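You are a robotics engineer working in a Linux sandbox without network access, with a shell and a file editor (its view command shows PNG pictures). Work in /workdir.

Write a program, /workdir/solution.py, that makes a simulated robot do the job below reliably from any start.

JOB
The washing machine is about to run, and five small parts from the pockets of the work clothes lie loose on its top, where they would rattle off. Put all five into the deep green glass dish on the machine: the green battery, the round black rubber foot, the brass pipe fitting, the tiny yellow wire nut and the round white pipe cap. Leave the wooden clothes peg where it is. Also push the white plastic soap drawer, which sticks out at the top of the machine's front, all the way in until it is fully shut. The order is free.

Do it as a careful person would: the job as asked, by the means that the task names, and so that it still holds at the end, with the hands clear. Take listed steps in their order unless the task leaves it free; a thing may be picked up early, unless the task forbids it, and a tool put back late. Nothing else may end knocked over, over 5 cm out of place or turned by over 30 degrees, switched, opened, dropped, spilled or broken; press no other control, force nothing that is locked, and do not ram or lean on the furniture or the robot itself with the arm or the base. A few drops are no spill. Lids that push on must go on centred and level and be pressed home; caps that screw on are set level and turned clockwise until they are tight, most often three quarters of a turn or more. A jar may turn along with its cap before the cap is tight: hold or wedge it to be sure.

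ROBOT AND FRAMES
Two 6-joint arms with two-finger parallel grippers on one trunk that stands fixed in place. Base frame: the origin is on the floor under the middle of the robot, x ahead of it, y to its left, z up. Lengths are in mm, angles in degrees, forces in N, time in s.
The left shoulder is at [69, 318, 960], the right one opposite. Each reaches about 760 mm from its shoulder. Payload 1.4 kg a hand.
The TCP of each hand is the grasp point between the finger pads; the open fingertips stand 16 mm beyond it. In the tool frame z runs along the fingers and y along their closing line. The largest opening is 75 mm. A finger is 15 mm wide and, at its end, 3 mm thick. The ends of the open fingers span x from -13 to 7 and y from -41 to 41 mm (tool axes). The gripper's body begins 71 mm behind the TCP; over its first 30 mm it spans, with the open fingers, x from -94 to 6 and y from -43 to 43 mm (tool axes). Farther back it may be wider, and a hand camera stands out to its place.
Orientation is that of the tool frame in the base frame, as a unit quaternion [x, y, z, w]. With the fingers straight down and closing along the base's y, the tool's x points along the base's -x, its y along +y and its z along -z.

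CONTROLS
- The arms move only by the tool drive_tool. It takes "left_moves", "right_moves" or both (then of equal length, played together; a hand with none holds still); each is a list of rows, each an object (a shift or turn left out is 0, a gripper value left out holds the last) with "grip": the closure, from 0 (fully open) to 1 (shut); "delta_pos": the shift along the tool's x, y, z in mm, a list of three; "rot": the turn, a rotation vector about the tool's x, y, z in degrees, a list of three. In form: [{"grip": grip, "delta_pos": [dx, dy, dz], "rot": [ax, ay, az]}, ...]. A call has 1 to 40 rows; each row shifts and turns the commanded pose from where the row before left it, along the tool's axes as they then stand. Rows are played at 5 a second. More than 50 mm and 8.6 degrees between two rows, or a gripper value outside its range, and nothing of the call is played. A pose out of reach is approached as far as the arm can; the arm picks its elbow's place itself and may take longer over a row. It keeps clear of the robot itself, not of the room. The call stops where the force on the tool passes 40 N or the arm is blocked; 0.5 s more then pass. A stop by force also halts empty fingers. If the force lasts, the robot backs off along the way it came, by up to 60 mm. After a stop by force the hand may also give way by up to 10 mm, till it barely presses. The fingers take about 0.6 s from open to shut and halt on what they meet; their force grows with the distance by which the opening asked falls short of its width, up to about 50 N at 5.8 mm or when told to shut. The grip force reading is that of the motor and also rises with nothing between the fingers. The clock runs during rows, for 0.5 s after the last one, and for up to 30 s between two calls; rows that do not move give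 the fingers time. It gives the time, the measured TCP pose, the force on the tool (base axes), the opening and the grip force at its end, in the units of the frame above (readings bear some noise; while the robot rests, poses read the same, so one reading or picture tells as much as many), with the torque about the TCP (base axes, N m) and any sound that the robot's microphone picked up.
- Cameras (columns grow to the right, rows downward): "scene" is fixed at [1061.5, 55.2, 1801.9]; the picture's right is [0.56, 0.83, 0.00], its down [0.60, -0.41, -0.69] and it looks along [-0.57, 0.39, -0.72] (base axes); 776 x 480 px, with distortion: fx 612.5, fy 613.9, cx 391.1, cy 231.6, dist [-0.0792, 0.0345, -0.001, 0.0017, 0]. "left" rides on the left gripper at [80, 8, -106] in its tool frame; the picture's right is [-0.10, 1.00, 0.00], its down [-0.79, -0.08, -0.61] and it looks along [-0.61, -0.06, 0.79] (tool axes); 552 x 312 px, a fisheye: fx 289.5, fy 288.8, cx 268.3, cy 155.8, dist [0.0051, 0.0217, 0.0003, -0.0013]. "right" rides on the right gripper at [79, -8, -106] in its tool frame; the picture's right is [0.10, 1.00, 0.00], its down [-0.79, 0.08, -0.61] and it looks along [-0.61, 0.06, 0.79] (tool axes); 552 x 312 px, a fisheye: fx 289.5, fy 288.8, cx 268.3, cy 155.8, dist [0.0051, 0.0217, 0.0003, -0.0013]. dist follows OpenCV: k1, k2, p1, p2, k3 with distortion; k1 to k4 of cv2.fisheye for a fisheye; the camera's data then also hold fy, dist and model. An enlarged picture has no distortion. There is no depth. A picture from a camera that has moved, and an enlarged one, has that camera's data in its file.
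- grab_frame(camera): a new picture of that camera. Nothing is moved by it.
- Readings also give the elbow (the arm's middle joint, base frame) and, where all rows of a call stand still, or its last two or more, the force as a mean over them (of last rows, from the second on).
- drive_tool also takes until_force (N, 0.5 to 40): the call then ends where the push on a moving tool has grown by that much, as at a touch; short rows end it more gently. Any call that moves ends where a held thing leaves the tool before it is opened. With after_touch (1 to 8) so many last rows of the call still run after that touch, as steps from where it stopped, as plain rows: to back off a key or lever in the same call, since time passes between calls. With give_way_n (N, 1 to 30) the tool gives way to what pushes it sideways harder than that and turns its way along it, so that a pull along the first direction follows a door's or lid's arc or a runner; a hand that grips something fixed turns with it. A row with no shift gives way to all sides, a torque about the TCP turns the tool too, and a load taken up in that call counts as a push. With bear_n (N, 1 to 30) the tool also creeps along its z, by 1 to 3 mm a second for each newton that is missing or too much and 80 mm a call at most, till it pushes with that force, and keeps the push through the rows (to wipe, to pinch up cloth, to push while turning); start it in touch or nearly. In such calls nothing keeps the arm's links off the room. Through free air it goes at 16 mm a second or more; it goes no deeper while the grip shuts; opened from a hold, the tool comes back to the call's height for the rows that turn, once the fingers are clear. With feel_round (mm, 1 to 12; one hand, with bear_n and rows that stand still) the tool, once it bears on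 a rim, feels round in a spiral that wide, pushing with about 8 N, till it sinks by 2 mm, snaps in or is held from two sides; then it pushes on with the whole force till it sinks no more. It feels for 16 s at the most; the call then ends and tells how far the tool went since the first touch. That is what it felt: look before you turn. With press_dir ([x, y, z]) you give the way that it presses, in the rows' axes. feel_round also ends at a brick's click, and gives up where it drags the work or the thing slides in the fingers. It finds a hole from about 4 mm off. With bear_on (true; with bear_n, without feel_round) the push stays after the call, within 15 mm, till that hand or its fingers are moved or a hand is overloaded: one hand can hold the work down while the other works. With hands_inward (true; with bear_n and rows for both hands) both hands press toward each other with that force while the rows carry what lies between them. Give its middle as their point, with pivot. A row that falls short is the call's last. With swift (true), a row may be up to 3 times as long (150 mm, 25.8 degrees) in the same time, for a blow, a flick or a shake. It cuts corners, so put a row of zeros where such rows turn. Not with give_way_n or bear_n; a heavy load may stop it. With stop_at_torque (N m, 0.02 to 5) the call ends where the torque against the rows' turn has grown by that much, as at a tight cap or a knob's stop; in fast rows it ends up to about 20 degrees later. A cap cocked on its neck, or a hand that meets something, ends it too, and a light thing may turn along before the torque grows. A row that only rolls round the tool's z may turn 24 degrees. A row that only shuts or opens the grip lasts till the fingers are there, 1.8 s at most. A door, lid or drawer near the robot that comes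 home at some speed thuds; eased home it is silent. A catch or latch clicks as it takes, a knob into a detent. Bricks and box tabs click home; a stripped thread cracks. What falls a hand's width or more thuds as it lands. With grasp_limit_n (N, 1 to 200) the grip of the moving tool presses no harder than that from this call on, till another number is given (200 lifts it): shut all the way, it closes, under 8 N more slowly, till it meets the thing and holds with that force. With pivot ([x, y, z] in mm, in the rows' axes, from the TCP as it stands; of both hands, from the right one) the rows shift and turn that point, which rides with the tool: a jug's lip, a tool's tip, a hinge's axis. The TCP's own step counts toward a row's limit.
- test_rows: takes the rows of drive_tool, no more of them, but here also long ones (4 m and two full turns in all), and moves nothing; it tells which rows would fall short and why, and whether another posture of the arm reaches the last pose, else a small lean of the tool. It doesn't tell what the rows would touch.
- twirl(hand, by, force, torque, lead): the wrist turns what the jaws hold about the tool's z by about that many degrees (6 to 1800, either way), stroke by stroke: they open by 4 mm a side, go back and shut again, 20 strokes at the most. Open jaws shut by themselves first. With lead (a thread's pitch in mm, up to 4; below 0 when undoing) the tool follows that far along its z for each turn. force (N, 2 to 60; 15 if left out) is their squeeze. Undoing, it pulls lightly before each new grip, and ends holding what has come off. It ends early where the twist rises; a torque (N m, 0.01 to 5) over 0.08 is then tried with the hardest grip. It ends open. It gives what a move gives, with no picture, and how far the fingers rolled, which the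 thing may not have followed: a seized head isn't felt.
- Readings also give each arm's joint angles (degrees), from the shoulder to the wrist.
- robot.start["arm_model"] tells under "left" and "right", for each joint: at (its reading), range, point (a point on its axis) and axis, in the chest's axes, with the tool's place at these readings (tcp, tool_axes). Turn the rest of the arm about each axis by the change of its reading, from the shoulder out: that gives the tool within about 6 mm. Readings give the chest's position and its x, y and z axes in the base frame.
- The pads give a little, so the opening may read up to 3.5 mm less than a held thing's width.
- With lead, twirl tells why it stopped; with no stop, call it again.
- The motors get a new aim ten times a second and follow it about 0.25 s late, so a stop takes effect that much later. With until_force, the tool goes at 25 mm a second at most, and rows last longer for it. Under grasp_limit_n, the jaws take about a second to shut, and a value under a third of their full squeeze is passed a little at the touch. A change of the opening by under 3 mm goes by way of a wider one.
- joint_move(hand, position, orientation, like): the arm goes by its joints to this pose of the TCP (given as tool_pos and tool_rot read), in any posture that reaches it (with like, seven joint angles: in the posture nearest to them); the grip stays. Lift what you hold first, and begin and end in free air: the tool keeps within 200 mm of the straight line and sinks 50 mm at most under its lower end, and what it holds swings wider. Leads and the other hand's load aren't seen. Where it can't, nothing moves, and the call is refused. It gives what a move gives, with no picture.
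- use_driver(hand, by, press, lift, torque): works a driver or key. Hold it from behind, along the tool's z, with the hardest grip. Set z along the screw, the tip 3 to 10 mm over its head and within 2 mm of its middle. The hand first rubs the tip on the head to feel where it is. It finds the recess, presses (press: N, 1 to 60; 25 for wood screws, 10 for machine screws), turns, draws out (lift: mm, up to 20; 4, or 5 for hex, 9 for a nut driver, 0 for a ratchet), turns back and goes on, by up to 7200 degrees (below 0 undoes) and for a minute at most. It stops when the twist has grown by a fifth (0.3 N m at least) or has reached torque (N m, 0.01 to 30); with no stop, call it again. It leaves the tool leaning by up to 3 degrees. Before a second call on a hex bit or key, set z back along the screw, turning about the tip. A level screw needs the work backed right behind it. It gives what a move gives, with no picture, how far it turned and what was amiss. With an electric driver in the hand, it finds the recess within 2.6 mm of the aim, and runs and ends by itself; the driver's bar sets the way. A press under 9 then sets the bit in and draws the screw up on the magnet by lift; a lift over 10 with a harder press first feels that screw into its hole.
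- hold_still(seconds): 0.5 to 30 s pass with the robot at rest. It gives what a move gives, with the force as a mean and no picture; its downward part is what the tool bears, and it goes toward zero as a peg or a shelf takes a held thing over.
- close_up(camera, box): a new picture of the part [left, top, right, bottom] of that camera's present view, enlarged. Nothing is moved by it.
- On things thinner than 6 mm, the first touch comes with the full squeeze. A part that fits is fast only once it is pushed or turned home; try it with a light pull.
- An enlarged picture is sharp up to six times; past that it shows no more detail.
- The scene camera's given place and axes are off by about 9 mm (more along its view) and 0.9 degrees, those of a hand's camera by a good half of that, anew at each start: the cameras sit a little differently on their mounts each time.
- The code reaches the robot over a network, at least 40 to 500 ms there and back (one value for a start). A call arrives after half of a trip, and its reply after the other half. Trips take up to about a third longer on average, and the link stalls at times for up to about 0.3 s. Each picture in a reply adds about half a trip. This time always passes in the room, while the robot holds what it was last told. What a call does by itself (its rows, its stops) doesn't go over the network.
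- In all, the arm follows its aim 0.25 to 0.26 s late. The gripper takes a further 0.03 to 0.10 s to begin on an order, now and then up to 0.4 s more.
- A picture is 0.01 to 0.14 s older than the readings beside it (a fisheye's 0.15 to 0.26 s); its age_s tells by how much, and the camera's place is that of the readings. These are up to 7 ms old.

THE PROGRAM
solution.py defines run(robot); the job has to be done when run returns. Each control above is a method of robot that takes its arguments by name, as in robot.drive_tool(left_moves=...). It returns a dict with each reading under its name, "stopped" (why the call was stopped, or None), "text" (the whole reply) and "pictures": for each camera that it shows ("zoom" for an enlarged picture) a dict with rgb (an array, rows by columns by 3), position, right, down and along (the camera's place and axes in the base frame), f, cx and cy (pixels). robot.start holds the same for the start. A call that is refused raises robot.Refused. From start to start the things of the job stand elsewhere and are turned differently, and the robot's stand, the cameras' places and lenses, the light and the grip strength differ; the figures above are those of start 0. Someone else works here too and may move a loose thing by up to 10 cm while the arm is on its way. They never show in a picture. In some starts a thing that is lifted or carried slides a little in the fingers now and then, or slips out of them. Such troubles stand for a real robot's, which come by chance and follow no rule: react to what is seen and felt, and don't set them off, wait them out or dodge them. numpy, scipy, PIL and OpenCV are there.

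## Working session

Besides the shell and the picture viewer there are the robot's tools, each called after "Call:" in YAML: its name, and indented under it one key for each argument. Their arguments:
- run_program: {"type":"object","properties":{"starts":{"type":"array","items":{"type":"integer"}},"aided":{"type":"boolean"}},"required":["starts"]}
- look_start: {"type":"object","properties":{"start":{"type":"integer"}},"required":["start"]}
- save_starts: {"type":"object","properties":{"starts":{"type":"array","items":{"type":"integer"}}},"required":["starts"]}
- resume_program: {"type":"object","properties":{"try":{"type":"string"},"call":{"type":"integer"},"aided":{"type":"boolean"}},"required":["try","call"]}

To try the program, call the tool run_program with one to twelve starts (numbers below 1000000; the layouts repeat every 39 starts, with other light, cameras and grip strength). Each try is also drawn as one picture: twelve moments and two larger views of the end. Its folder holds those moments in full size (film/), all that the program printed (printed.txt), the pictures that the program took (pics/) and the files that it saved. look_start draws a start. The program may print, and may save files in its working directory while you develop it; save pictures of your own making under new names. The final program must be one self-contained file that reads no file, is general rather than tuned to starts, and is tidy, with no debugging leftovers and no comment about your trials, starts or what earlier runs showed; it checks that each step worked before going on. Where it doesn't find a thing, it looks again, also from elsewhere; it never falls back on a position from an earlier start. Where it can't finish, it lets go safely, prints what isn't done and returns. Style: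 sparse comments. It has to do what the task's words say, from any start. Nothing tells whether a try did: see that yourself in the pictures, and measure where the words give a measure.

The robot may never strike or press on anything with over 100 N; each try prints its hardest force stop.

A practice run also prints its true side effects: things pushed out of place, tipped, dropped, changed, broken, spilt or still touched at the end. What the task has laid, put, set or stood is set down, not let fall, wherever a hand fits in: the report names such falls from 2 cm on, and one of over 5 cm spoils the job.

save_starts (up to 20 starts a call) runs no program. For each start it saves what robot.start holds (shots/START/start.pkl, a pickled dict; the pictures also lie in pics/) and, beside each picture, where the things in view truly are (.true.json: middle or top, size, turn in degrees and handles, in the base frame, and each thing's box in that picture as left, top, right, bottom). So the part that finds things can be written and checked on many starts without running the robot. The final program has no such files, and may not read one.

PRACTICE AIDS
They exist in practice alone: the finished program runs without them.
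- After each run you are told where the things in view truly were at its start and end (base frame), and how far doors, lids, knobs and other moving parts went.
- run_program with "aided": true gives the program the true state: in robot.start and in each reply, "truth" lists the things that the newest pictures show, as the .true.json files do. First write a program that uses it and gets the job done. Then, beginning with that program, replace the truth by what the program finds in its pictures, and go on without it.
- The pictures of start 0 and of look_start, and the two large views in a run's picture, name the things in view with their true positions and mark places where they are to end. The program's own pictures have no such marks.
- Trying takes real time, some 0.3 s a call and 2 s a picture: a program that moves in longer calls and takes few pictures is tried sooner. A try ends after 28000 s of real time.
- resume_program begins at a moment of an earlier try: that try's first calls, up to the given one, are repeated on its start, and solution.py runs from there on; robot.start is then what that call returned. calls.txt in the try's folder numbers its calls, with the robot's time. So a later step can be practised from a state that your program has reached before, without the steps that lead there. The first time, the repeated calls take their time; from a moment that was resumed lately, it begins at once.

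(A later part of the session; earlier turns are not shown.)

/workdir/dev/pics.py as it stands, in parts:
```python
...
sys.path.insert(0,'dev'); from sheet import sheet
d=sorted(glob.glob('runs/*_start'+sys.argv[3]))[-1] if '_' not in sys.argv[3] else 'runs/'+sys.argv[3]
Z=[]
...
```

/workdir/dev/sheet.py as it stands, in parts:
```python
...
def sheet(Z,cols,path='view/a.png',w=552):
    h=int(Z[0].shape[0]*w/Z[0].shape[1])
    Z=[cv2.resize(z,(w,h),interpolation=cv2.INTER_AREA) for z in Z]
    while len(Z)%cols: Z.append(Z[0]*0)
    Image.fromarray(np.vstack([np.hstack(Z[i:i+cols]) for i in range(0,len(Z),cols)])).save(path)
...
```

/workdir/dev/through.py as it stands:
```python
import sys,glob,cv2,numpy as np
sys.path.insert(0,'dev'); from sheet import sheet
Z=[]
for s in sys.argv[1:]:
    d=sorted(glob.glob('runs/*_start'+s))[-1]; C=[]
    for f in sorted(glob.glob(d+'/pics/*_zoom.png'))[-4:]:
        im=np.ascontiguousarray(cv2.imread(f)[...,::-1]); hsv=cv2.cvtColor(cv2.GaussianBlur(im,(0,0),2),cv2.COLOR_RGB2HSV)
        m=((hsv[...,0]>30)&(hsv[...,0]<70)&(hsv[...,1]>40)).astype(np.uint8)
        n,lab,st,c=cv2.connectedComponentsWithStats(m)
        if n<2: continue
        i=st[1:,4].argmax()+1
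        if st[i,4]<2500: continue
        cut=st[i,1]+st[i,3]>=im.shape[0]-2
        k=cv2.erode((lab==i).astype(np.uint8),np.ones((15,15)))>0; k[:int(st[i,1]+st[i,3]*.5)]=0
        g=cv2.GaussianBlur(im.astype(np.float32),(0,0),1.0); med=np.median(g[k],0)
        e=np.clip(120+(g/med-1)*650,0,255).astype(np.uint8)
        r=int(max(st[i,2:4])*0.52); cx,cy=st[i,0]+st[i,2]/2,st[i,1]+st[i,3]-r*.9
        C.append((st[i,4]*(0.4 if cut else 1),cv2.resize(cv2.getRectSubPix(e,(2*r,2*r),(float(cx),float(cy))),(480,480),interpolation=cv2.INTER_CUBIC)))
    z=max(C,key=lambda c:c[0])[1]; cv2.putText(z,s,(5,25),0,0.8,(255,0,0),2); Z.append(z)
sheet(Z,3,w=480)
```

```bash
cd /workdir && cp solution.py dev/final_v7.py && sed -i 's/sheet(Z,3,w=480)/sheet(Z,4,w=390)/' dev/through.py && python dev/through.py 1170 1210 1253 1333 1415 1455 1537 && cp view/a.png view/c.png && python dev/through.py 1658 1700 1740 1780 1860 1903 2073 && cp view/a.png view/b.png; ls runs/037_start1700/pics | grep png | head -24 | tr '\n' ' ' | sed 's/.png//g'
```

```text
000_left 000_right 000_scene 007_scene 008_zoom 009_zoom 010_zoom 011_zoom 012_scene 013_zoom 017_zoom 018_left 023_left 044_left 045_zoom 047_left 048_zoom 051_left 058_left 059_zoom 061_left 062_zoom 072_left 073_zoom 
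```

View /workdir/view/b.png

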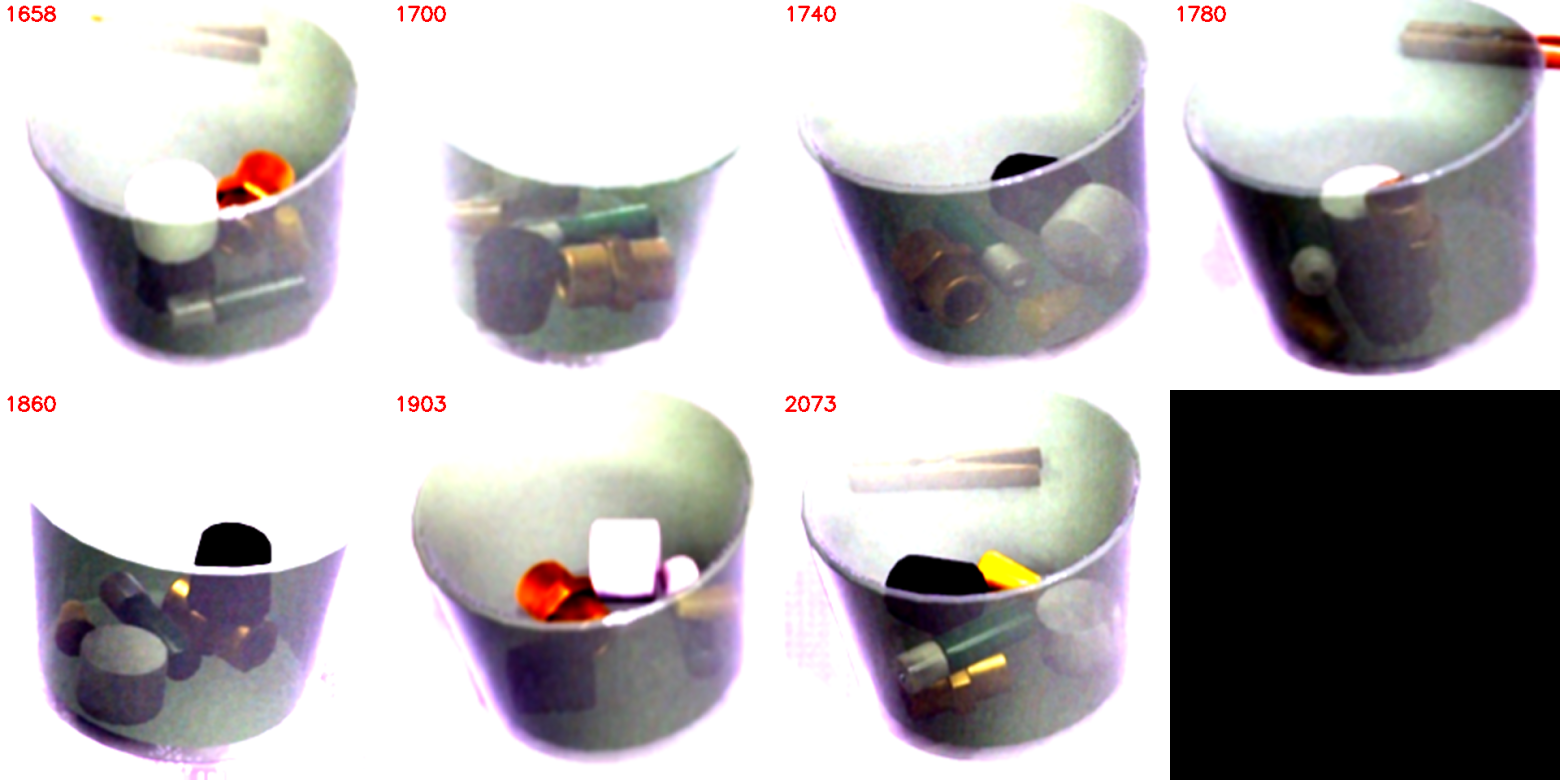

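View /workdir/runs/037_start1700/film.png

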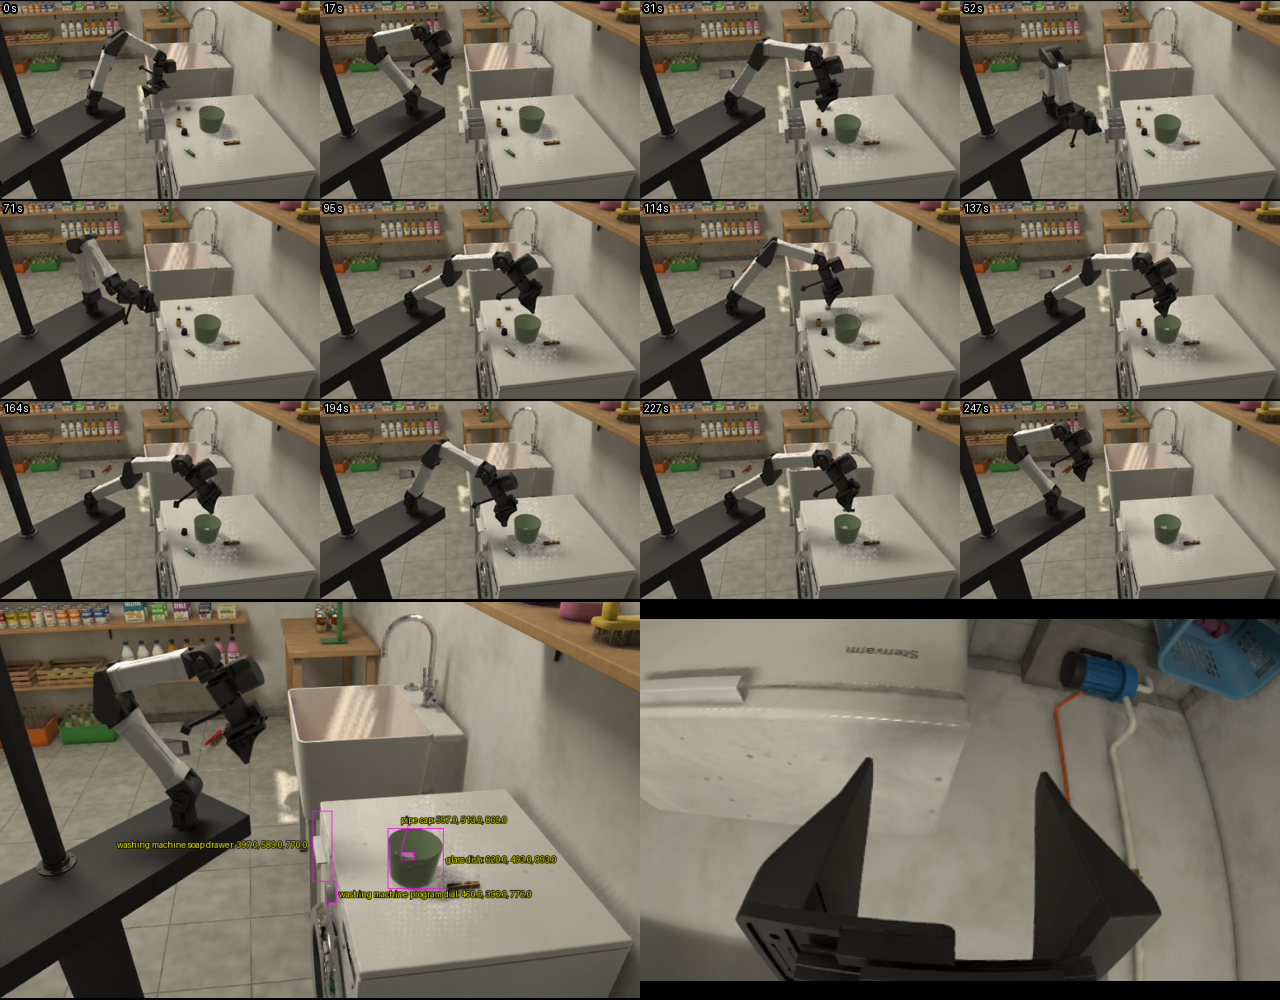

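View /workdir/view/c.png

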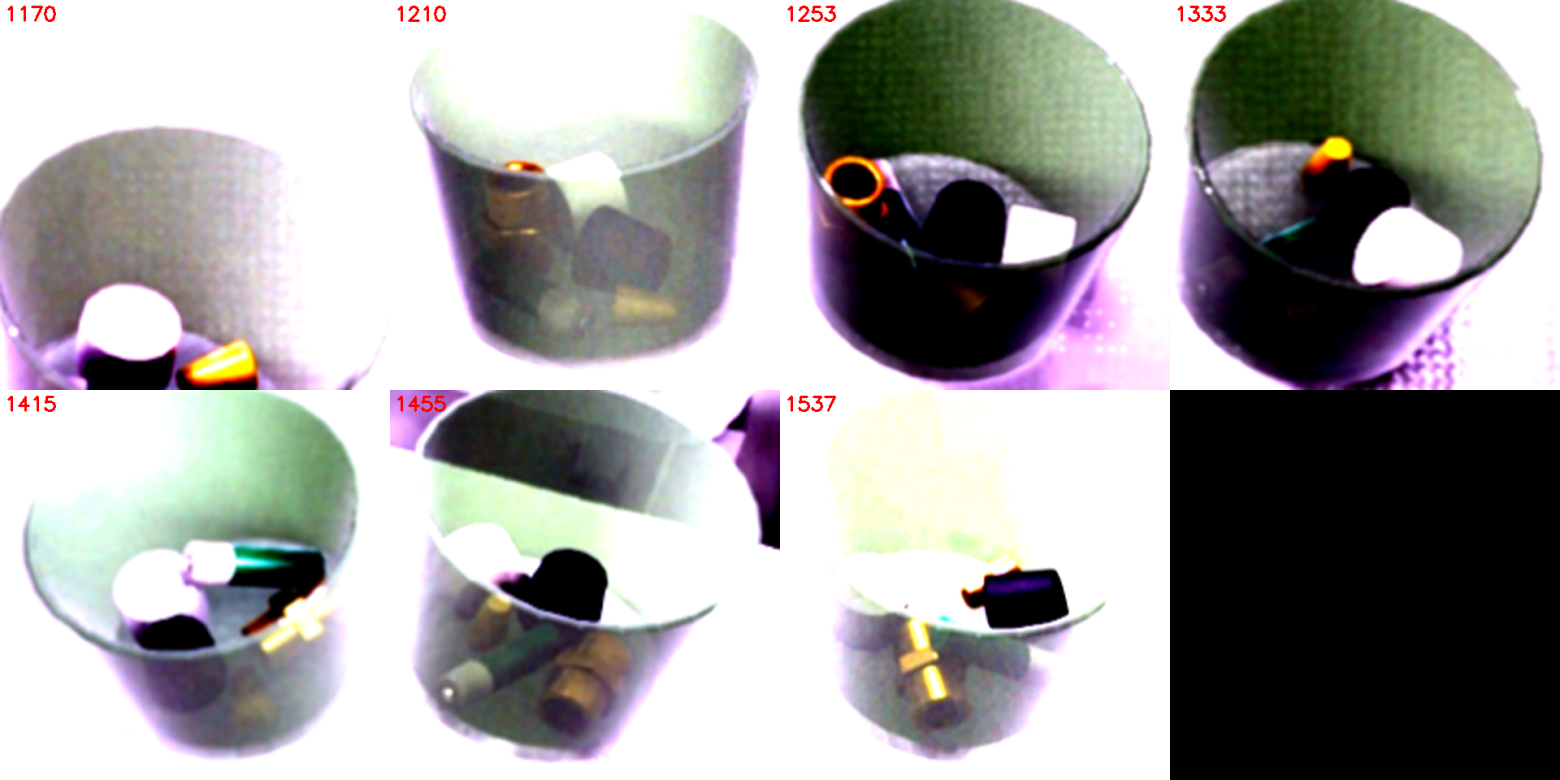

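Call:
run_program:
  starts: [390000,117001,234005,468009,546010,624012,702013,780016,858019,936029,156034,312037]

```text
start 390000: the program ran to its end; ended at 295 s after 162 calls; force stops 0; side effects: none; picture: runs/038_start390000/film.png
truly, at the start (base frame, mm): small battery middle [566.0, 429.0, 857.0], turned -164.0 degrees; glass dish middle [605.0, 604.0, 893.0], turned 113.0 degrees; chair foot middle [468.0, 498.0, 863.0], turned 7.0 degrees; brass nipple middle [425.0, 527.0, 868.0], turned 43.0 degrees; wire nut middle [446.0, 569.0, 861.0], turned -172.0 degrees; pipe cap middle [369.0, 614.0, 861.0], turned 4.0 degrees; washing machine soap drawer middle [362.0, 483.0, 770.0], slid to 100.0 (shut 0.0, open 200.0); washing machine program dial middle [495.0, 361.0, 776.0], turned to -0.0 degrees (shut 0.0, open 315.0)
truly, at the end (base frame, mm): small battery middle [582.0, 623.0, 861.0], turned -132.0 degrees; glass dish middle [605.0, 604.0, 893.0], turned 113.0 degrees; chair foot middle [610.0, 636.0, 878.0], turned -13.0 degrees; brass nipple middle [617.0, 611.0, 863.0], turned -56.0 degrees; wire nut middle [640.0, 621.0, 860.0], turned -153.0 degrees; pipe cap middle [621.0, 583.0, 865.0], turned 161.0 degrees; washing machine soap drawer middle [432.0, 553.0, 770.0], slid to -0.0 (shut 0.0, open 200.0); washing machine program dial middle [495.0, 361.0, 776.0], turned to -0.0 degrees (shut 0.0, open 315.0)
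truly, parts that move: washing machine soap drawer slides from 0 (shut) to 200 (open) mm: 100 at the start, -0 to 100 on the way, -0 at the end; washing machine program dial turns from 0 (shut) to 315 (open) degrees: -0 at the start, -0 to -0 on the way, -0 at the end; washing machine power button slides from 0 (shut) to 2 (open) mm: -0 at the start, -0 to -0 on the way, -0 at the end; washing machine start button slides from 0 (shut) to 2 (open) mm: -0 at the start, -0 to -0 on the way, -0 at the end; washing machine door turns from 0 (shut) to 130 (open) degrees: 0 at the start, 0 to 0 on the way, 0 at the end
All five parts are in the dish and the soap drawer is shut.

start 117001: the simulator could not run this start; take another

start 234005: the program ran to its end; ended at 350 s after 179 calls; force stops 0; side effects: none; picture: runs/038_start234005/film.png
truly, at the start (base frame, mm): small battery middle [735.0, -191.0, 857.0], turned 107.0 degrees; glass dish middle [738.0, -58.0, 893.0], turned -160.0 degrees; chair foot middle [587.0, -205.0, 863.0], turned -127.0 degrees; brass nipple middle [593.0, -67.0, 868.0], turned -87.0 degrees; wire nut middle [637.0, -32.0, 861.0], turned -160.0 degrees; pipe cap middle [702.0, 77.0, 861.0], turned -63.0 degrees; washing machine soap drawer middle [547.0, 136.0, 770.0], slid to 100.0 (shut 0.0, open 200.0); washing machine start button middle [564.0, -305.0, 760.0], slid to -0.0 (shut 0.0, open 2.0); washing machine power button middle [564.0, -200.0, 760.0], slid to -0.0 (shut 0.0, open 2.0); washing machine program dial middle [556.0, -45.0, 776.0], turned to -0.0 degrees (shut 0.0, open 315.0); clothes peg middle [800.0, -200.0, 855.0], turned 0.0 degrees
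truly, at the end (base frame, mm): small battery middle [751.0, -80.0, 861.0], turned 24.0 degrees; glass dish middle [739.0, -57.0, 893.0], turned -160.0 degrees; chair foot middle [744.0, -59.0, 867.0], turned -118.0 degrees; brass nipple middle [757.0, -37.0, 863.0], turned -125.0 degrees; pipe cap middle [721.0, -46.0, 869.0], turned -127.0 degrees; washing machine soap drawer middle [647.0, 136.0, 770.0], slid to -0.0 (shut 0.0, open 200.0)
truly, parts that move: washing machine soap drawer slides from 0 (shut) to 200 (open) mm: 100 at the start, -0 to 100 on the way, -0 at the end; washing machine start button slides from 0 (shut) to 2 (open) mm: -0 at the start, -0 to -0 on the way, -0 at the end; washing machine power button slides from 0 (shut) to 2 (open) mm: -0 at the start, -0 to -0 on the way, -0 at the end; washing machine program dial turns from 0 (shut) to 315 (open) degrees: -0 at the start, -0 to -0 on the way, -0 at the end; washing machine door turns from 0 (shut) to 130 (open) degrees: 0 at the start, 0 to 0 on the way, 0 at the end
All five parts are in the dish and the soap drawer is shut.

start 468009: the program ran to its end; ended at 278 s after 162 calls; force stops 0; side effects: none; picture: runs/038_start468009/film.png
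truly, at the start (base frame, mm): small battery middle [706.0, 281.0, 857.0], turned -130.0 degrees; glass dish middle [622.0, 617.0, 893.0], turned 117.0 degrees; chair foot middle [639.0, 354.0, 863.0], turned 95.0 degrees; brass nipple middle [483.0, 378.0, 868.0], turned -156.0 degrees; wire nut middle [393.0, 468.0, 861.0], turned 157.0 degrees; pipe cap middle [467.0, 641.0, 861.0], turned 41.0 degrees; washing machine soap drawer middle [326.0, 447.0, 770.0], slid to 100.0 (shut 0.0, open 200.0); washing machine program dial middle [460.0, 326.0, 776.0], turned to -0.0 degrees (shut 0.0, open 315.0); washing machine power button middle [575.0, 222.0, 760.0], slid to -0.0 (shut 0.0, open 2.0); washing machine start button middle [650.0, 148.0, 760.0], slid to -0.0 (shut 0.0, open 2.0); clothes peg middle [771.0, 489.0, 855.0], turned 45.0 degrees
truly, at the end (base frame, mm): small battery middle [617.0, 586.0, 861.0], turned 169.0 degrees; glass dish middle [622.0, 617.0, 893.0], turned 117.0 degrees; chair foot middle [648.0, 612.0, 873.0], turned 85.0 degrees; pipe cap middle [624.0, 644.0, 871.0], turned 63.0 degrees; washing machine soap drawer middle [397.0, 518.0, 770.0], slid to -0.0 (shut 0.0, open 200.0); washing machine program dial middle [460.0, 326.0, 776.0], turned to -0.0 degrees (shut 0.0, open 315.0)
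truly, parts that move: washing machine soap drawer slides from 0 (shut) to 200 (open) mm: 100 at the start, -0 to 100 on the way, -0 at the end; washing machine program dial turns from 0 (shut) to 315 (open) degrees: -0 at the start, -0 to -0 on the way, -0 at the end; washing machine power button slides from 0 (shut) to 2 (open) mm: -0 at the start, -0 to -0 on the way, -0 at the end; washing machine start button slides from 0 (shut) to 2 (open) mm: -0 at the start, -0 to -0 on the way, -0 at the end; washing machine door turns from 0 (shut) to 130 (open) degrees: 0 at the start, 0 to 0 on the way, 0 at the end
All five parts are in the dish and the soap drawer is shut.

start 546010: the program ran to its end; ended at 249 s after 171 calls; force stops 0; side effects: none; picture: runs/038_start546010/film.png
truly, at the start (base frame, mm): small battery middle [726.0, -330.0, 857.0], turned -30.0 degrees; glass dish middle [754.0, -32.0, 893.0], turned -5.0 degrees; chair foot middle [650.0, -79.0, 863.0], turned 15.0 degrees; brass nipple middle [703.0, -209.0, 868.0], turned -54.0 degrees; wire nut middle [638.0, 44.0, 861.0], turned 174.0 degrees; pipe cap middle [660.0, 98.0, 861.0], turned -172.0 degrees; washing machine soap drawer middle [597.0, 86.0, 770.0], slid to 100.0 (shut 0.0, open 200.0); washing machine power button middle [614.0, -250.0, 760.0], slid to -0.0 (shut 0.0, open 2.0); washing machine start button middle [614.0, -355.0, 760.0], slid to -0.0 (shut 0.0, open 2.0); washing machine program dial middle [606.0, -95.0, 776.0], turned to -0.0 degrees (shut 0.0, open 315.0)
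truly, at the end (base frame, mm): small battery middle [732.0, -51.0, 871.0], turned -54.0 degrees; glass dish middle [754.0, -32.0, 893.0], turned -5.0 degrees; chair foot middle [783.0, -32.0, 867.0], turned 126.0 degrees; brass nipple middle [731.0, -32.0, 863.0], turned -113.0 degrees; wire nut middle [716.0, -46.0, 867.0], turned -13.0 degrees; pipe cap middle [768.0, -6.0, 865.0], turned 141.0 degrees; washing machine soap drawer middle [697.0, 86.0, 770.0], slid to -0.0 (shut 0.0, open 200.0)
truly, parts that move: washing machine soap drawer slides from 0 (shut) to 200 (open) mm: 100 at the start, -0 to 100 on the way, -0 at the end; washing machine power button slides from 0 (shut) to 2 (open) mm: -0 at the start, -0 to -0 on the way, -0 at the end; washing machine start button slides from 0 (shut) to 2 (open) mm: -0 at the start, -0 to -0 on the way, -0 at the end; washing machine program dial turns from 0 (shut) to 315 (open) degrees: -0 at the start, -0 to -0 on the way, -0 at the end; washing machine door turns from 0 (shut) to 130 (open) degrees: 0 at the start, 0 to 0 on the way, 0 at the end
All five parts are in the dish and the soap drawer is shut.

start 624012: the program ran to its end; ended at 288 s after 162 calls; force stops 0; side effects: none; picture: runs/038_start624012/film.png
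truly, at the start (base frame, mm): small battery middle [-8.0, -694.0, 857.0], turned 168.0 degrees; glass dish middle [285.0, -850.0, 893.0], turned 47.0 degrees; chair foot middle [128.0, -807.0, 863.0], turned 142.0 degrees; brass nipple middle [115.0, -551.0, 868.0], turned -69.0 degrees; wire nut middle [216.0, -547.0, 861.0], turned -48.0 degrees; pipe cap middle [308.0, -652.0, 861.0], turned -111.0 degrees; washing machine soap drawer middle [286.0, -447.0, 770.0], slid to 100.0 (shut 0.0, open 200.0); washing machine program dial middle [105.0, -456.0, 776.0], turned to -0.0 degrees (shut 0.0, open 315.0)
truly, at the end (base frame, mm): small battery middle [296.0, -840.0, 861.0], turned 138.0 degrees; glass dish middle [285.0, -850.0, 893.0], turned 47.0 degrees; chair foot middle [293.0, -866.0, 867.0], turned 154.0 degrees; brass nipple middle [313.0, -870.0, 895.0], turned -50.0 degrees; washing machine soap drawer middle [286.0, -547.0, 770.0], slid to -0.0 (shut 0.0, open 200.0); washing machine program dial middle [105.0, -456.0, 776.0], turned to -0.0 degrees (shut 0.0, open 315.0)
truly, parts that move: washing machine soap drawer slides from 0 (shut) to 200 (open) mm: 100 at the start, -0 to 100 on the way, -0 at the end; washing machine program dial turns from 0 (shut) to 315 (open) degrees: -0 at the start, -0 to -0 on the way, -0 at the end; washing machine door turns from 0 (shut) to 130 (open) degrees: 0 at the start, 0 to 0 on the way, 0 at the end; washing machine drum turns from 0 (shut) to 120 (open) degrees: 0 at the start, 0 to 0 on the way, 0 at the end; washing machine power button slides from 0 (shut) to 2 (open) mm: -0 at the start, -0 to -0 on the way, -0 at the end
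All five parts are in the dish and the soap drawer is shut.

start 702013: the program ran to its end; ended at 294 s after 162 calls; force stops 0; side effects: none; picture: runs/038_start702013/film.png
truly, at the start (base frame, mm): small battery middle [310.0, -776.0, 857.0], turned 105.0 degrees; glass dish middle [494.0, -750.0, 893.0], turned -25.0 degrees; chair foot middle [309.0, -699.0, 863.0], turned -94.0 degrees; brass nipple middle [450.0, -527.0, 868.0], turned 29.0 degrees; wire nut middle [523.0, -474.0, 861.0], turned -94.0 degrees; pipe cap middle [540.0, -543.0, 861.0], turned -84.0 degrees; washing machine soap drawer middle [483.0, -362.0, 770.0], slid to 100.0 (shut 0.0, open 200.0); washing machine program dial middle [361.0, -495.0, 776.0], turned to -0.0 degrees (shut 0.0, open 315.0); washing machine power button middle [257.0, -611.0, 760.0], slid to -0.0 (shut 0.0, open 2.0)
truly, at the end (base frame, mm): glass dish middle [494.0, -750.0, 893.0], turned -25.0 degrees; chair foot middle [490.0, -722.0, 867.0], turned 69.0 degrees; brass nipple middle [509.0, -771.0, 863.0], turned 47.0 degrees; wire nut middle [526.0, -743.0, 860.0], turned -4.0 degrees; washing machine soap drawer middle [553.0, -432.0, 770.0], slid to -0.0 (shut 0.0, open 200.0); washing machine program dial middle [361.0, -495.0, 776.0], turned to -0.0 degrees (shut 0.0, open 315.0); washing machine power button middle [257.0, -611.0, 760.0], slid to -0.0 (shut 0.0, open 2.0); washing machine start button middle [183.0, -685.0, 760.0], slid to -0.0 (shut 0.0, open 2.0)
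truly, parts that move: washing machine soap drawer slides from 0 (shut) to 200 (open) mm: 100 at the start, -0 to 100 on the way, -0 at the end; washing machine program dial turns from 0 (shut) to 315 (open) degrees: -0 at the start, -0 to -0 on the way, -0 at the end; washing machine power button slides from 0 (shut) to 2 (open) mm: -0 at the start, -0 to -0 on the way, -0 at the end; washing machine start button slides from 0 (shut) to 2 (open) mm: -0 at the start, -0 to -0 on the way, -0 at the end; washing machine door turns from 0 (shut) to 130 (open) degrees: 0 at the start, 0 to 0 on the way, 0 at the end
All five parts are in the dish and the soap drawer is shut.

start 780016: the program ran to its end; ended at 387 s after 208 calls; force stops 0; side effects: none; picture: runs/038_start780016/film.png
truly, at the start (base frame, mm): small battery middle [714.0, -239.0, 857.0], turned -65.0 degrees; glass dish middle [763.0, -92.0, 893.0], turned 65.0 degrees; chair foot middle [624.0, -243.0, 863.0], turned -27.0 degrees; brass nipple middle [584.0, -113.0, 868.0], turned -155.0 degrees; wire nut middle [622.0, -64.0, 861.0], turned 64.0 degrees; pipe cap middle [718.0, 81.0, 861.0], turned -155.0 degrees; washing machine soap drawer middle [547.0, 186.0, 770.0], slid to 100.0 (shut 0.0, open 200.0); washing machine start button middle [564.0, -255.0, 760.0], slid to -0.0 (shut 0.0, open 2.0); washing machine power button middle [564.0, -150.0, 760.0], slid to -0.0 (shut 0.0, open 2.0); washing machine program dial middle [556.0, 5.0, 776.0], turned to -0.0 degrees (shut 0.0, open 315.0); clothes peg middle [800.0, -281.0, 855.0], turned 0.0 degrees
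truly, at the end (base frame, mm): small battery middle [776.0, -65.0, 861.0], turned -29.0 degrees; glass dish middle [763.0, -92.0, 893.0], turned 65.0 degrees; chair foot middle [768.0, -88.0, 867.0], turned -37.0 degrees; brass nipple middle [792.0, -103.0, 863.0], turned -21.0 degrees; wire nut middle [749.0, -72.0, 860.0], turned 130.0 degrees; pipe cap middle [731.0, -91.0, 869.0], turned -97.0 degrees; washing machine soap drawer middle [647.0, 186.0, 770.0], slid to -0.0 (shut 0.0, open 200.0)
truly, parts that move: washing machine soap drawer slides from 0 (shut) to 200 (open) mm: 100 at the start, -0 to 100 on the way, -0 at the end; washing machine start button slides from 0 (shut) to 2 (open) mm: -0 at the start, -0 to -0 on the way, -0 at the end; washing machine power button slides from 0 (shut) to 2 (open) mm: -0 at the start, -0 to -0 on the way, -0 at the end; washing machine program dial turns from 0 (shut) to 315 (open) degrees: -0 at the start, -0 to -0 on the way, -0 at the end; washing machine door turns from 0 (shut) to 130 (open) degrees: 0 at the start, 0 to 0 on the way, 0 at the end
All five parts are in the dish and the soap drawer is shut.

start 858019: the program ran to its end; ended at 264 s after 166 calls; force stops 0; side effects: none; picture: runs/038_start858019/film.png
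truly, at the start (base frame, mm): small battery middle [646.0, 364.0, 857.0], turned -115.0 degrees; glass dish middle [622.0, 518.0, 893.0], turned 106.0 degrees; chair foot middle [558.0, 344.0, 863.0], turned -129.0 degrees; brass nipple middle [484.0, 449.0, 868.0], turned 20.0 degrees; wire nut middle [470.0, 361.0, 861.0], turned 141.0 degrees; pipe cap middle [371.0, 489.0, 861.0], turned 10.0 degrees; washing machine soap drawer middle [362.0, 412.0, 770.0], slid to 100.0 (shut 0.0, open 200.0)
truly, at the end (base frame, mm): small battery middle [609.0, 506.0, 883.0], turned -151.0 degrees; glass dish middle [622.0, 518.0, 893.0], turned 106.0 degrees; chair foot middle [650.0, 515.0, 867.0], turned -62.0 degrees; brass nipple middle [654.0, 517.0, 898.0], turned 3.0 degrees; wire nut middle [632.0, 543.0, 865.0], turned -105.0 degrees; washing machine soap drawer middle [432.0, 483.0, 770.0], slid to -0.0 (shut 0.0, open 200.0); washing machine program dial middle [495.0, 290.0, 776.0], turned to -0.0 degrees (shut 0.0, open 315.0)
truly, parts that move: washing machine soap drawer slides from 0 (shut) to 200 (open) mm: 100 at the start, -0 to 100 on the way, -0 at the end; washing machine program dial turns from 0 (shut) to 315 (open) degrees: -0 at the start, -0 to -0 on the way, -0 at the end; washing machine power button slides from 0 (shut) to 2 (open) mm: -0 at the start, -0 to -0 on the way, -0 at the end; washing machine start button slides from 0 (shut) to 2 (open) mm: -0 at the start, -0 to -0 on the way, -0 at the end; washing machine door turns from 0 (shut) to 130 (open) degrees: 0 at the start, 0 to 0 on the way, 0 at the end
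All five parts are in the dish and the soap drawer is shut.

start 936029: the program ran to its end; ended at 277 s after 161 calls; force stops 0; side effects: none; picture: runs/038_start936029/film.png
truly, at the start (base frame, mm): small battery middle [337.0, -627.0, 857.0], turned -33.0 degrees; glass dish middle [549.0, -668.0, 893.0], turned -52.0 degrees; chair foot middle [363.0, -501.0, 863.0], turned 11.0 degrees; brass nipple middle [659.0, -540.0, 868.0], turned 169.0 degrees; wire nut middle [560.0, -525.0, 861.0], turned -147.0 degrees; pipe cap middle [590.0, -427.0, 861.0], turned 74.0 degrees; washing machine soap drawer middle [447.0, -326.0, 770.0], slid to 100.0 (shut 0.0, open 200.0); washing machine start button middle [148.0, -650.0, 760.0], slid to -0.0 (shut 0.0, open 2.0); washing machine power button middle [222.0, -575.0, 760.0], slid to -0.0 (shut 0.0, open 2.0); washing machine program dial middle [326.0, -460.0, 776.0], turned to -0.0 degrees (shut 0.0, open 315.0); clothes peg middle [535.0, -817.0, 855.0], turned -45.0 degrees
truly, at the end (base frame, mm): small battery middle [543.0, -697.0, 861.0], turned -13.0 degrees; glass dish middle [549.0, -668.0, 893.0], turned -52.0 degrees; chair foot middle [559.0, -679.0, 867.0], turned 9.0 degrees; pipe cap middle [527.0, -651.0, 865.0], turned 40.0 degrees; washing machine soap drawer middle [518.0, -397.0, 770.0], slid to -0.0 (shut 0.0, open 200.0); washing machine program dial middle [326.0, -460.0, 776.0], turned to -0.0 degrees (shut 0.0, open 315.0); washing machine power button middle [222.0, -575.0, 760.0], slid to -0.0 (shut 0.0, open 2.0); washing machine start button middle [148.0, -650.0, 760.0], slid to -0.0 (shut 0.0, open 2.0)
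truly, parts that move: washing machine soap drawer slides from 0 (shut) to 200 (open) mm: 100 at the start, -0 to 100 on the way, -0 at the end; washing machine start button slides from 0 (shut) to 2 (open) mm: -0 at the start, -0 to -0 on the way, -0 at the end; washing machine power button slides from 0 (shut) to 2 (open) mm: -0 at the start, -0 to -0 on the way, -0 at the end; washing machine program dial turns from 0 (shut) to 315 (open) degrees: -0 at the start, -0 to -0 on the way, -0 at the end; washing machine door turns from 0 (shut) to 130 (open) degrees: 0 at the start, 0 to 0 on the way, 0 at the end
All five parts are in the dish and the soap drawer is shut.

start 156034: the program ran to its end; ended at 243 s after 160 calls; force stops 0; side effects: none; picture: runs/038_start156034/film.png
truly, at the start (base frame, mm): small battery middle [409.0, -705.0, 857.0], turned 17.0 degrees; glass dish middle [614.0, -643.0, 893.0], turned 8.0 degrees; chair foot middle [368.0, -590.0, 863.0], turned -128.0 degrees; brass nipple middle [647.0, -504.0, 868.0], turned -160.0 degrees; wire nut middle [671.0, -537.0, 861.0], turned -26.0 degrees; pipe cap middle [569.0, -431.0, 861.0], turned 45.0 degrees; washing machine soap drawer middle [447.0, -326.0, 770.0], slid to 100.0 (shut 0.0, open 200.0); washing machine power button middle [222.0, -575.0, 760.0], slid to -0.0 (shut 0.0, open 2.0); washing machine start button middle [148.0, -650.0, 760.0], slid to -0.0 (shut 0.0, open 2.0); washing machine program dial middle [326.0, -460.0, 776.0], turned to -0.0 degrees (shut 0.0, open 315.0); clothes peg middle [548.0, -831.0, 855.0], turned -45.0 degrees
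truly, at the end (base frame, mm): small battery middle [590.0, -663.0, 861.0], turned -48.0 degrees; glass dish middle [615.0, -643.0, 893.0], turned 8.0 degrees; brass nipple middle [616.0, -652.0, 863.0], turned -177.0 degrees; wire nut middle [637.0, -628.0, 860.0], turned -48.0 degrees; pipe cap middle [595.0, -618.0, 869.0], turned 58.0 degrees; washing machine soap drawer middle [518.0, -397.0, 770.0], slid to -0.0 (shut 0.0, open 200.0); washing machine program dial middle [326.0, -460.0, 776.0], turned to -0.0 degrees (shut 0.0, open 315.0); washing machine power button middle [222.0, -575.0, 760.0], slid to -0.0 (shut 0.0, open 2.0); washing machine start button middle [148.0, -650.0, 760.0], slid to -0.0 (shut 0.0, open 2.0)
truly, parts that move: washing machine soap drawer slides from 0 (shut) to 200 (open) mm: 100 at the start, -0 to 100 on the way, -0 at the end; washing machine power button slides from 0 (shut) to 2 (open) mm: -0 at the start, -0 to -0 on the way, -0 at the end; washing machine start button slides from 0 (shut) to 2 (open) mm: -0 at the start, -0 to -0 on the way, -0 at the end; washing machine program dial turns from 0 (shut) to 315 (open) degrees: -0 at the start, -0 to -0 on the way, -0 at the end; washing machine door turns from 0 (shut) to 130 (open) degrees: 0 at the start, 0 to 0 on the way, 0 at the end; washing machine drum turns from 0 (shut) to 120 (open) degrees: 0 at the start, 0 to 0 on the way, 0 at the end
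All five parts are in the dish and the soap drawer is shut.

start 312037: the program ran to its end; ended at 310 s after 184 calls; force stops 0; side effects: none; picture: runs/038_start312037/film.png
truly, at the start (base frame, mm): small battery middle [668.0, -369.0, 857.0], turned -53.0 degrees; glass dish middle [810.0, -252.0, 893.0], turned 67.0 degrees; chair foot middle [658.0, -246.0, 863.0], turned -159.0 degrees; brass nipple middle [637.0, -319.0, 868.0], turned -151.0 degrees; wire nut middle [700.0, -134.0, 861.0], turned -41.0 degrees; pipe cap middle [674.0, -34.0, 861.0], turned -76.0 degrees; washing machine soap drawer middle [547.0, 36.0, 770.0], slid to 100.0 (shut 0.0, open 200.0); washing machine start button middle [564.0, -405.0, 760.0], slid to -0.0 (shut 0.0, open 2.0); washing machine power button middle [564.0, -300.0, 760.0], slid to -0.0 (shut 0.0, open 2.0)
truly, at the end (base frame, mm): glass dish middle [810.0, -252.0, 893.0], turned 67.0 degrees; chair foot middle [838.0, -245.0, 867.0], turned -50.0 degrees; brass nipple middle [784.0, -255.0, 863.0], turned -84.0 degrees; wire nut middle [811.0, -255.0, 865.0], turned -109.0 degrees; pipe cap middle [824.0, -274.0, 865.0], turned -88.0 degrees; washing machine soap drawer middle [647.0, 36.0, 770.0], slid to -0.0 (shut 0.0, open 200.0)
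truly, parts that move: washing machine soap drawer slides from 0 (shut) to 200 (open) mm: 100 at the start, -0 to 100 on the way, -0 at the end; washing machine start button slides from 0 (shut) to 2 (open) mm: -0 at the start, -0 to -0 on the way, -0 at the end; washing machine power button slides from 0 (shut) to 2 (open) mm: -0 at the start, -0 to -0 on the way, -0 at the end; washing machine program dial turns from 0 (shut) to 315 (open) degrees: -0 at the start, -0 to -0 on the way, -0 at the end; washing machine door turns from 0 (shut) to 130 (open) degrees: 0 at the start, 0 to 0 on the way, 0 at the end
All five parts are in the dish and the soap drawer is shut.
```

```bash
cd /workdir && cat > dev/through2.py <<'E'
import sys,glob,cv2,json,numpy as np
sys.path.insert(0,'dev'); from sheet import sheet
Z=[]
for s in sys.argv[1:]:
    d=sorted(glob.glob('runs/*_start'+s))[-1]; C=[]
    for f in sorted(glob.glob(d+'/pics/*_zoom.png'))[-4:]:
        im=np.ascontiguousarray(cv2.imread(f)[...,::-1]); hsv=cv2.cvtColor(cv2.GaussianBlur(im,(0,0),2),cv2.COLOR_RGB2HSV)
        m=((hsv[...,0]>30)&(hsv[...,0]<70)&(hsv[...,1]>40)).astype(np.uint8)
        n,lab,st,c=cv2.connectedComponentsWithStats(m)
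        if n<2: continue
        i=st[1:,4].argmax()+1
        if st[i,4]<2500: continue
        cut=st[i,1]+st[i,3]>=im.shape[0]-2
        g=cv2.GaussianBlur(im.astype(np.float32),(0,0),1.0); med=cv2.medianBlur(im,61).astype(np.float32)+1
        e=np.clip(120+(g/med-1)*550,0,255).astype(np.uint8)
        r=int(max(st[i,2:4])*0.52); cx,cy=st[i,0]+st[i,2]/2,st[i,1]+st[i,3]-r*.9
        C.append((st[i,4]*(0.1 if cut else 1),cv2.resize(cv2.getRectSubPix(e,(2*r,2*r),(float(cx),float(cy))),(480,480),interpolation=cv2.INTER_CUBIC)))
    z=max(C,key=lambda c:c[0])[1]; cv2.putText(z,s,(5,30),0,1.0,(255,0,0),2); Z.append(z)
sheet(Z,4,w=370)
E
python dev/through2.py 234005 468009 624012 702013 858019 936029 156034 312037 1170 1333; cmp solution.py dev/final_v7.py && cmp solution.py runs/038_start312037/solution.py && echo same; grep -c "DBG\|pickle\|open(\|imwrite\|truth" solution.py; awk 'length>120' solution.py | wc -l
```

```text
same
0
0
```

View /workdir/view/a.png

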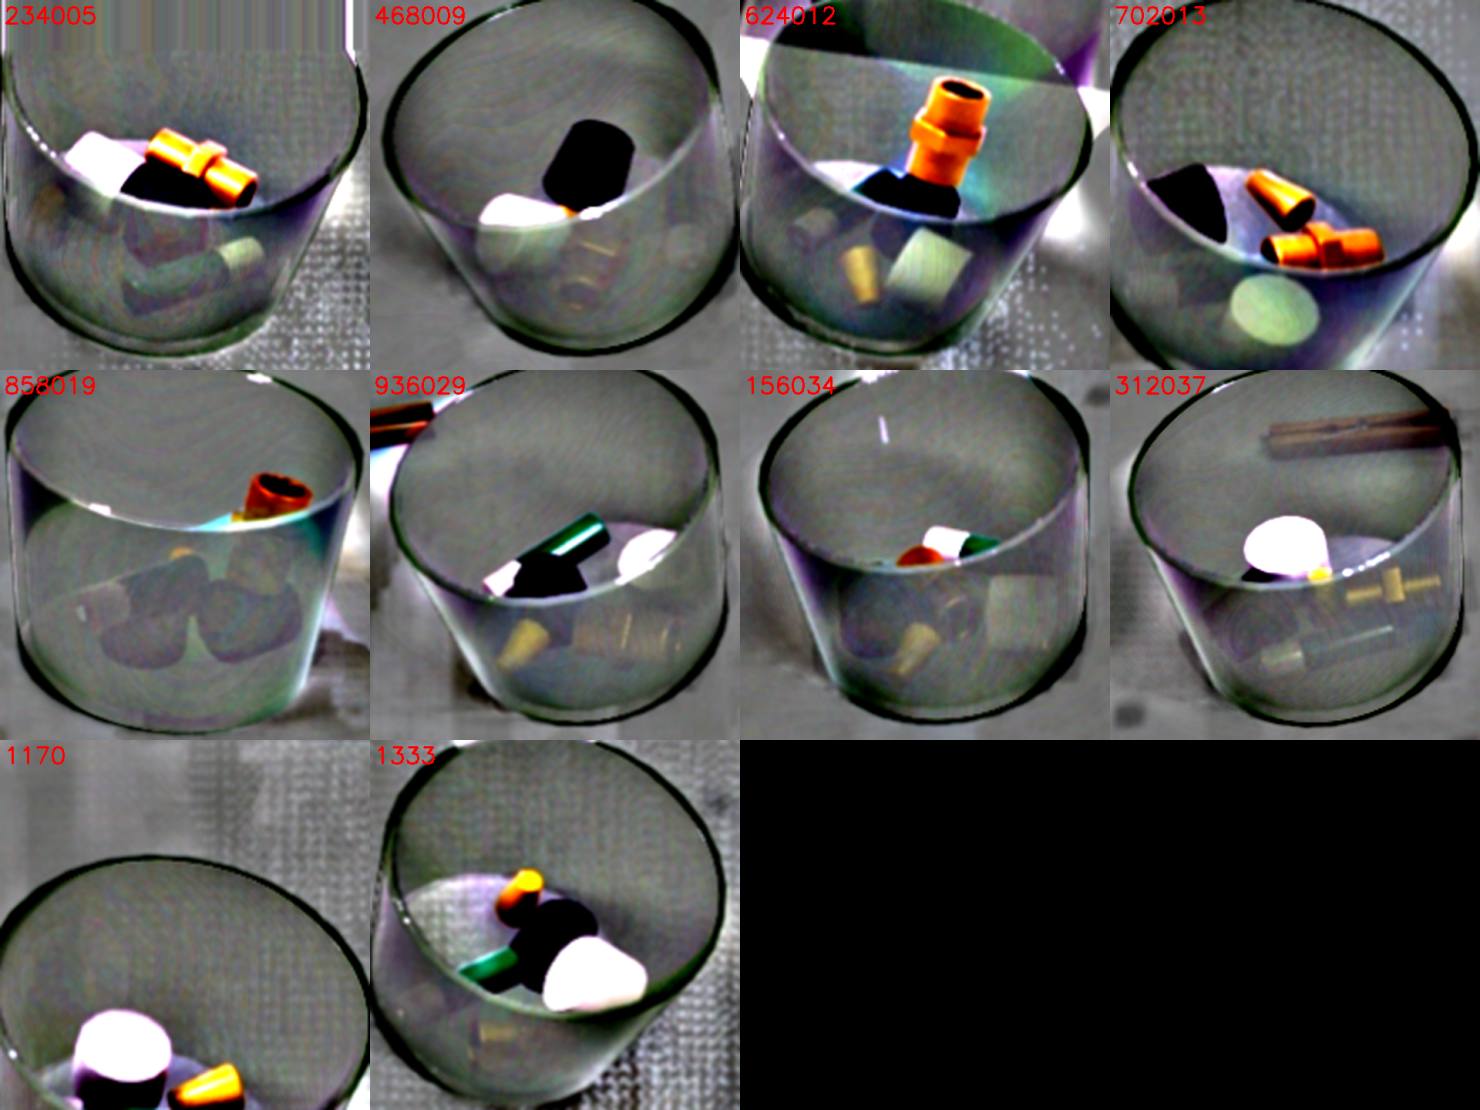

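```bash
cd /workdir && python - <<'E'
import sys,glob,cv2,numpy as np
sys.path.insert(0,'dev'); from sheet import sheet
Z=[]
for s in ('234005','468009','858019'):
    d='runs/038_start'+s; F=sorted(glob.glob(d+'/pics/*.png')); C=[]
    # the overview taken just before each pick's last hand picture
    for k,f in enumerate(F[:-2]):
        hand=lambda g:'left' in g[-10:] or 'right' in g[-10:]
        if 'zoom' in f and hand(F[k+1]) and hand(F[k+2]) and 'zoom' in F[k-2] and hand(F[k-1]): C.append(f)
    for f in C[-4:]:
        im=np.ascontiguousarray(cv2.imread(f)[...,::-1]); hsv=cv2.cvtColor(cv2.GaussianBlur(im,(0,0),2),cv2.COLOR_RGB2HSV)
        m=((hsv[...,0]>30)&(hsv[...,0]<70)&(hsv[...,1]>40)&(hsv[...,2]>30)).astype(np.uint8)
        n,lab,st,c=cv2.connectedComponentsWithStats(m); i=st[1:,4].argmax()+1
        g=cv2.GaussianBlur(im.astype(np.float32),(0,0),1.0); med=cv2.medianBlur(im,61).astype(np.float32)+1
        e=np.clip(120+(g/med-1)*550,0,255).astype(np.uint8); r=int(max(st[i,2:4])*0.52)
        z=cv2.resize(cv2.getRectSubPix(e,(2*r,2*r),(float(st[i,0]+st[i,2]/2),float(st[i,1]+st[i,3]-r*.9))),(400,400),interpolation=cv2.INTER_CUBIC)
        cv2.putText(z,s+' '+f[-12:-9],(5,30),0,1.0,(255,0,0),2); Z.append(z)
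sheet(Z,4,w=290)
E
```

```text
(no output)
```

View /workdir/view/a.png

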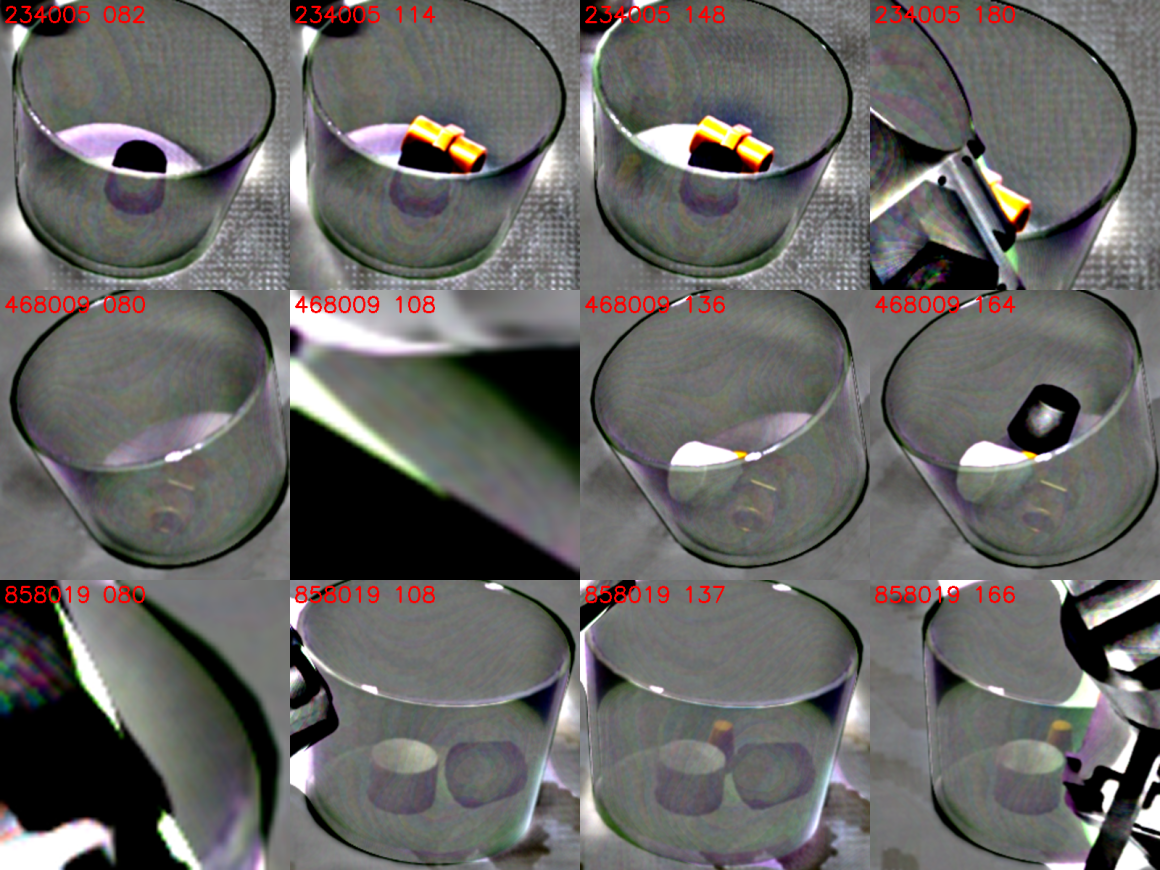

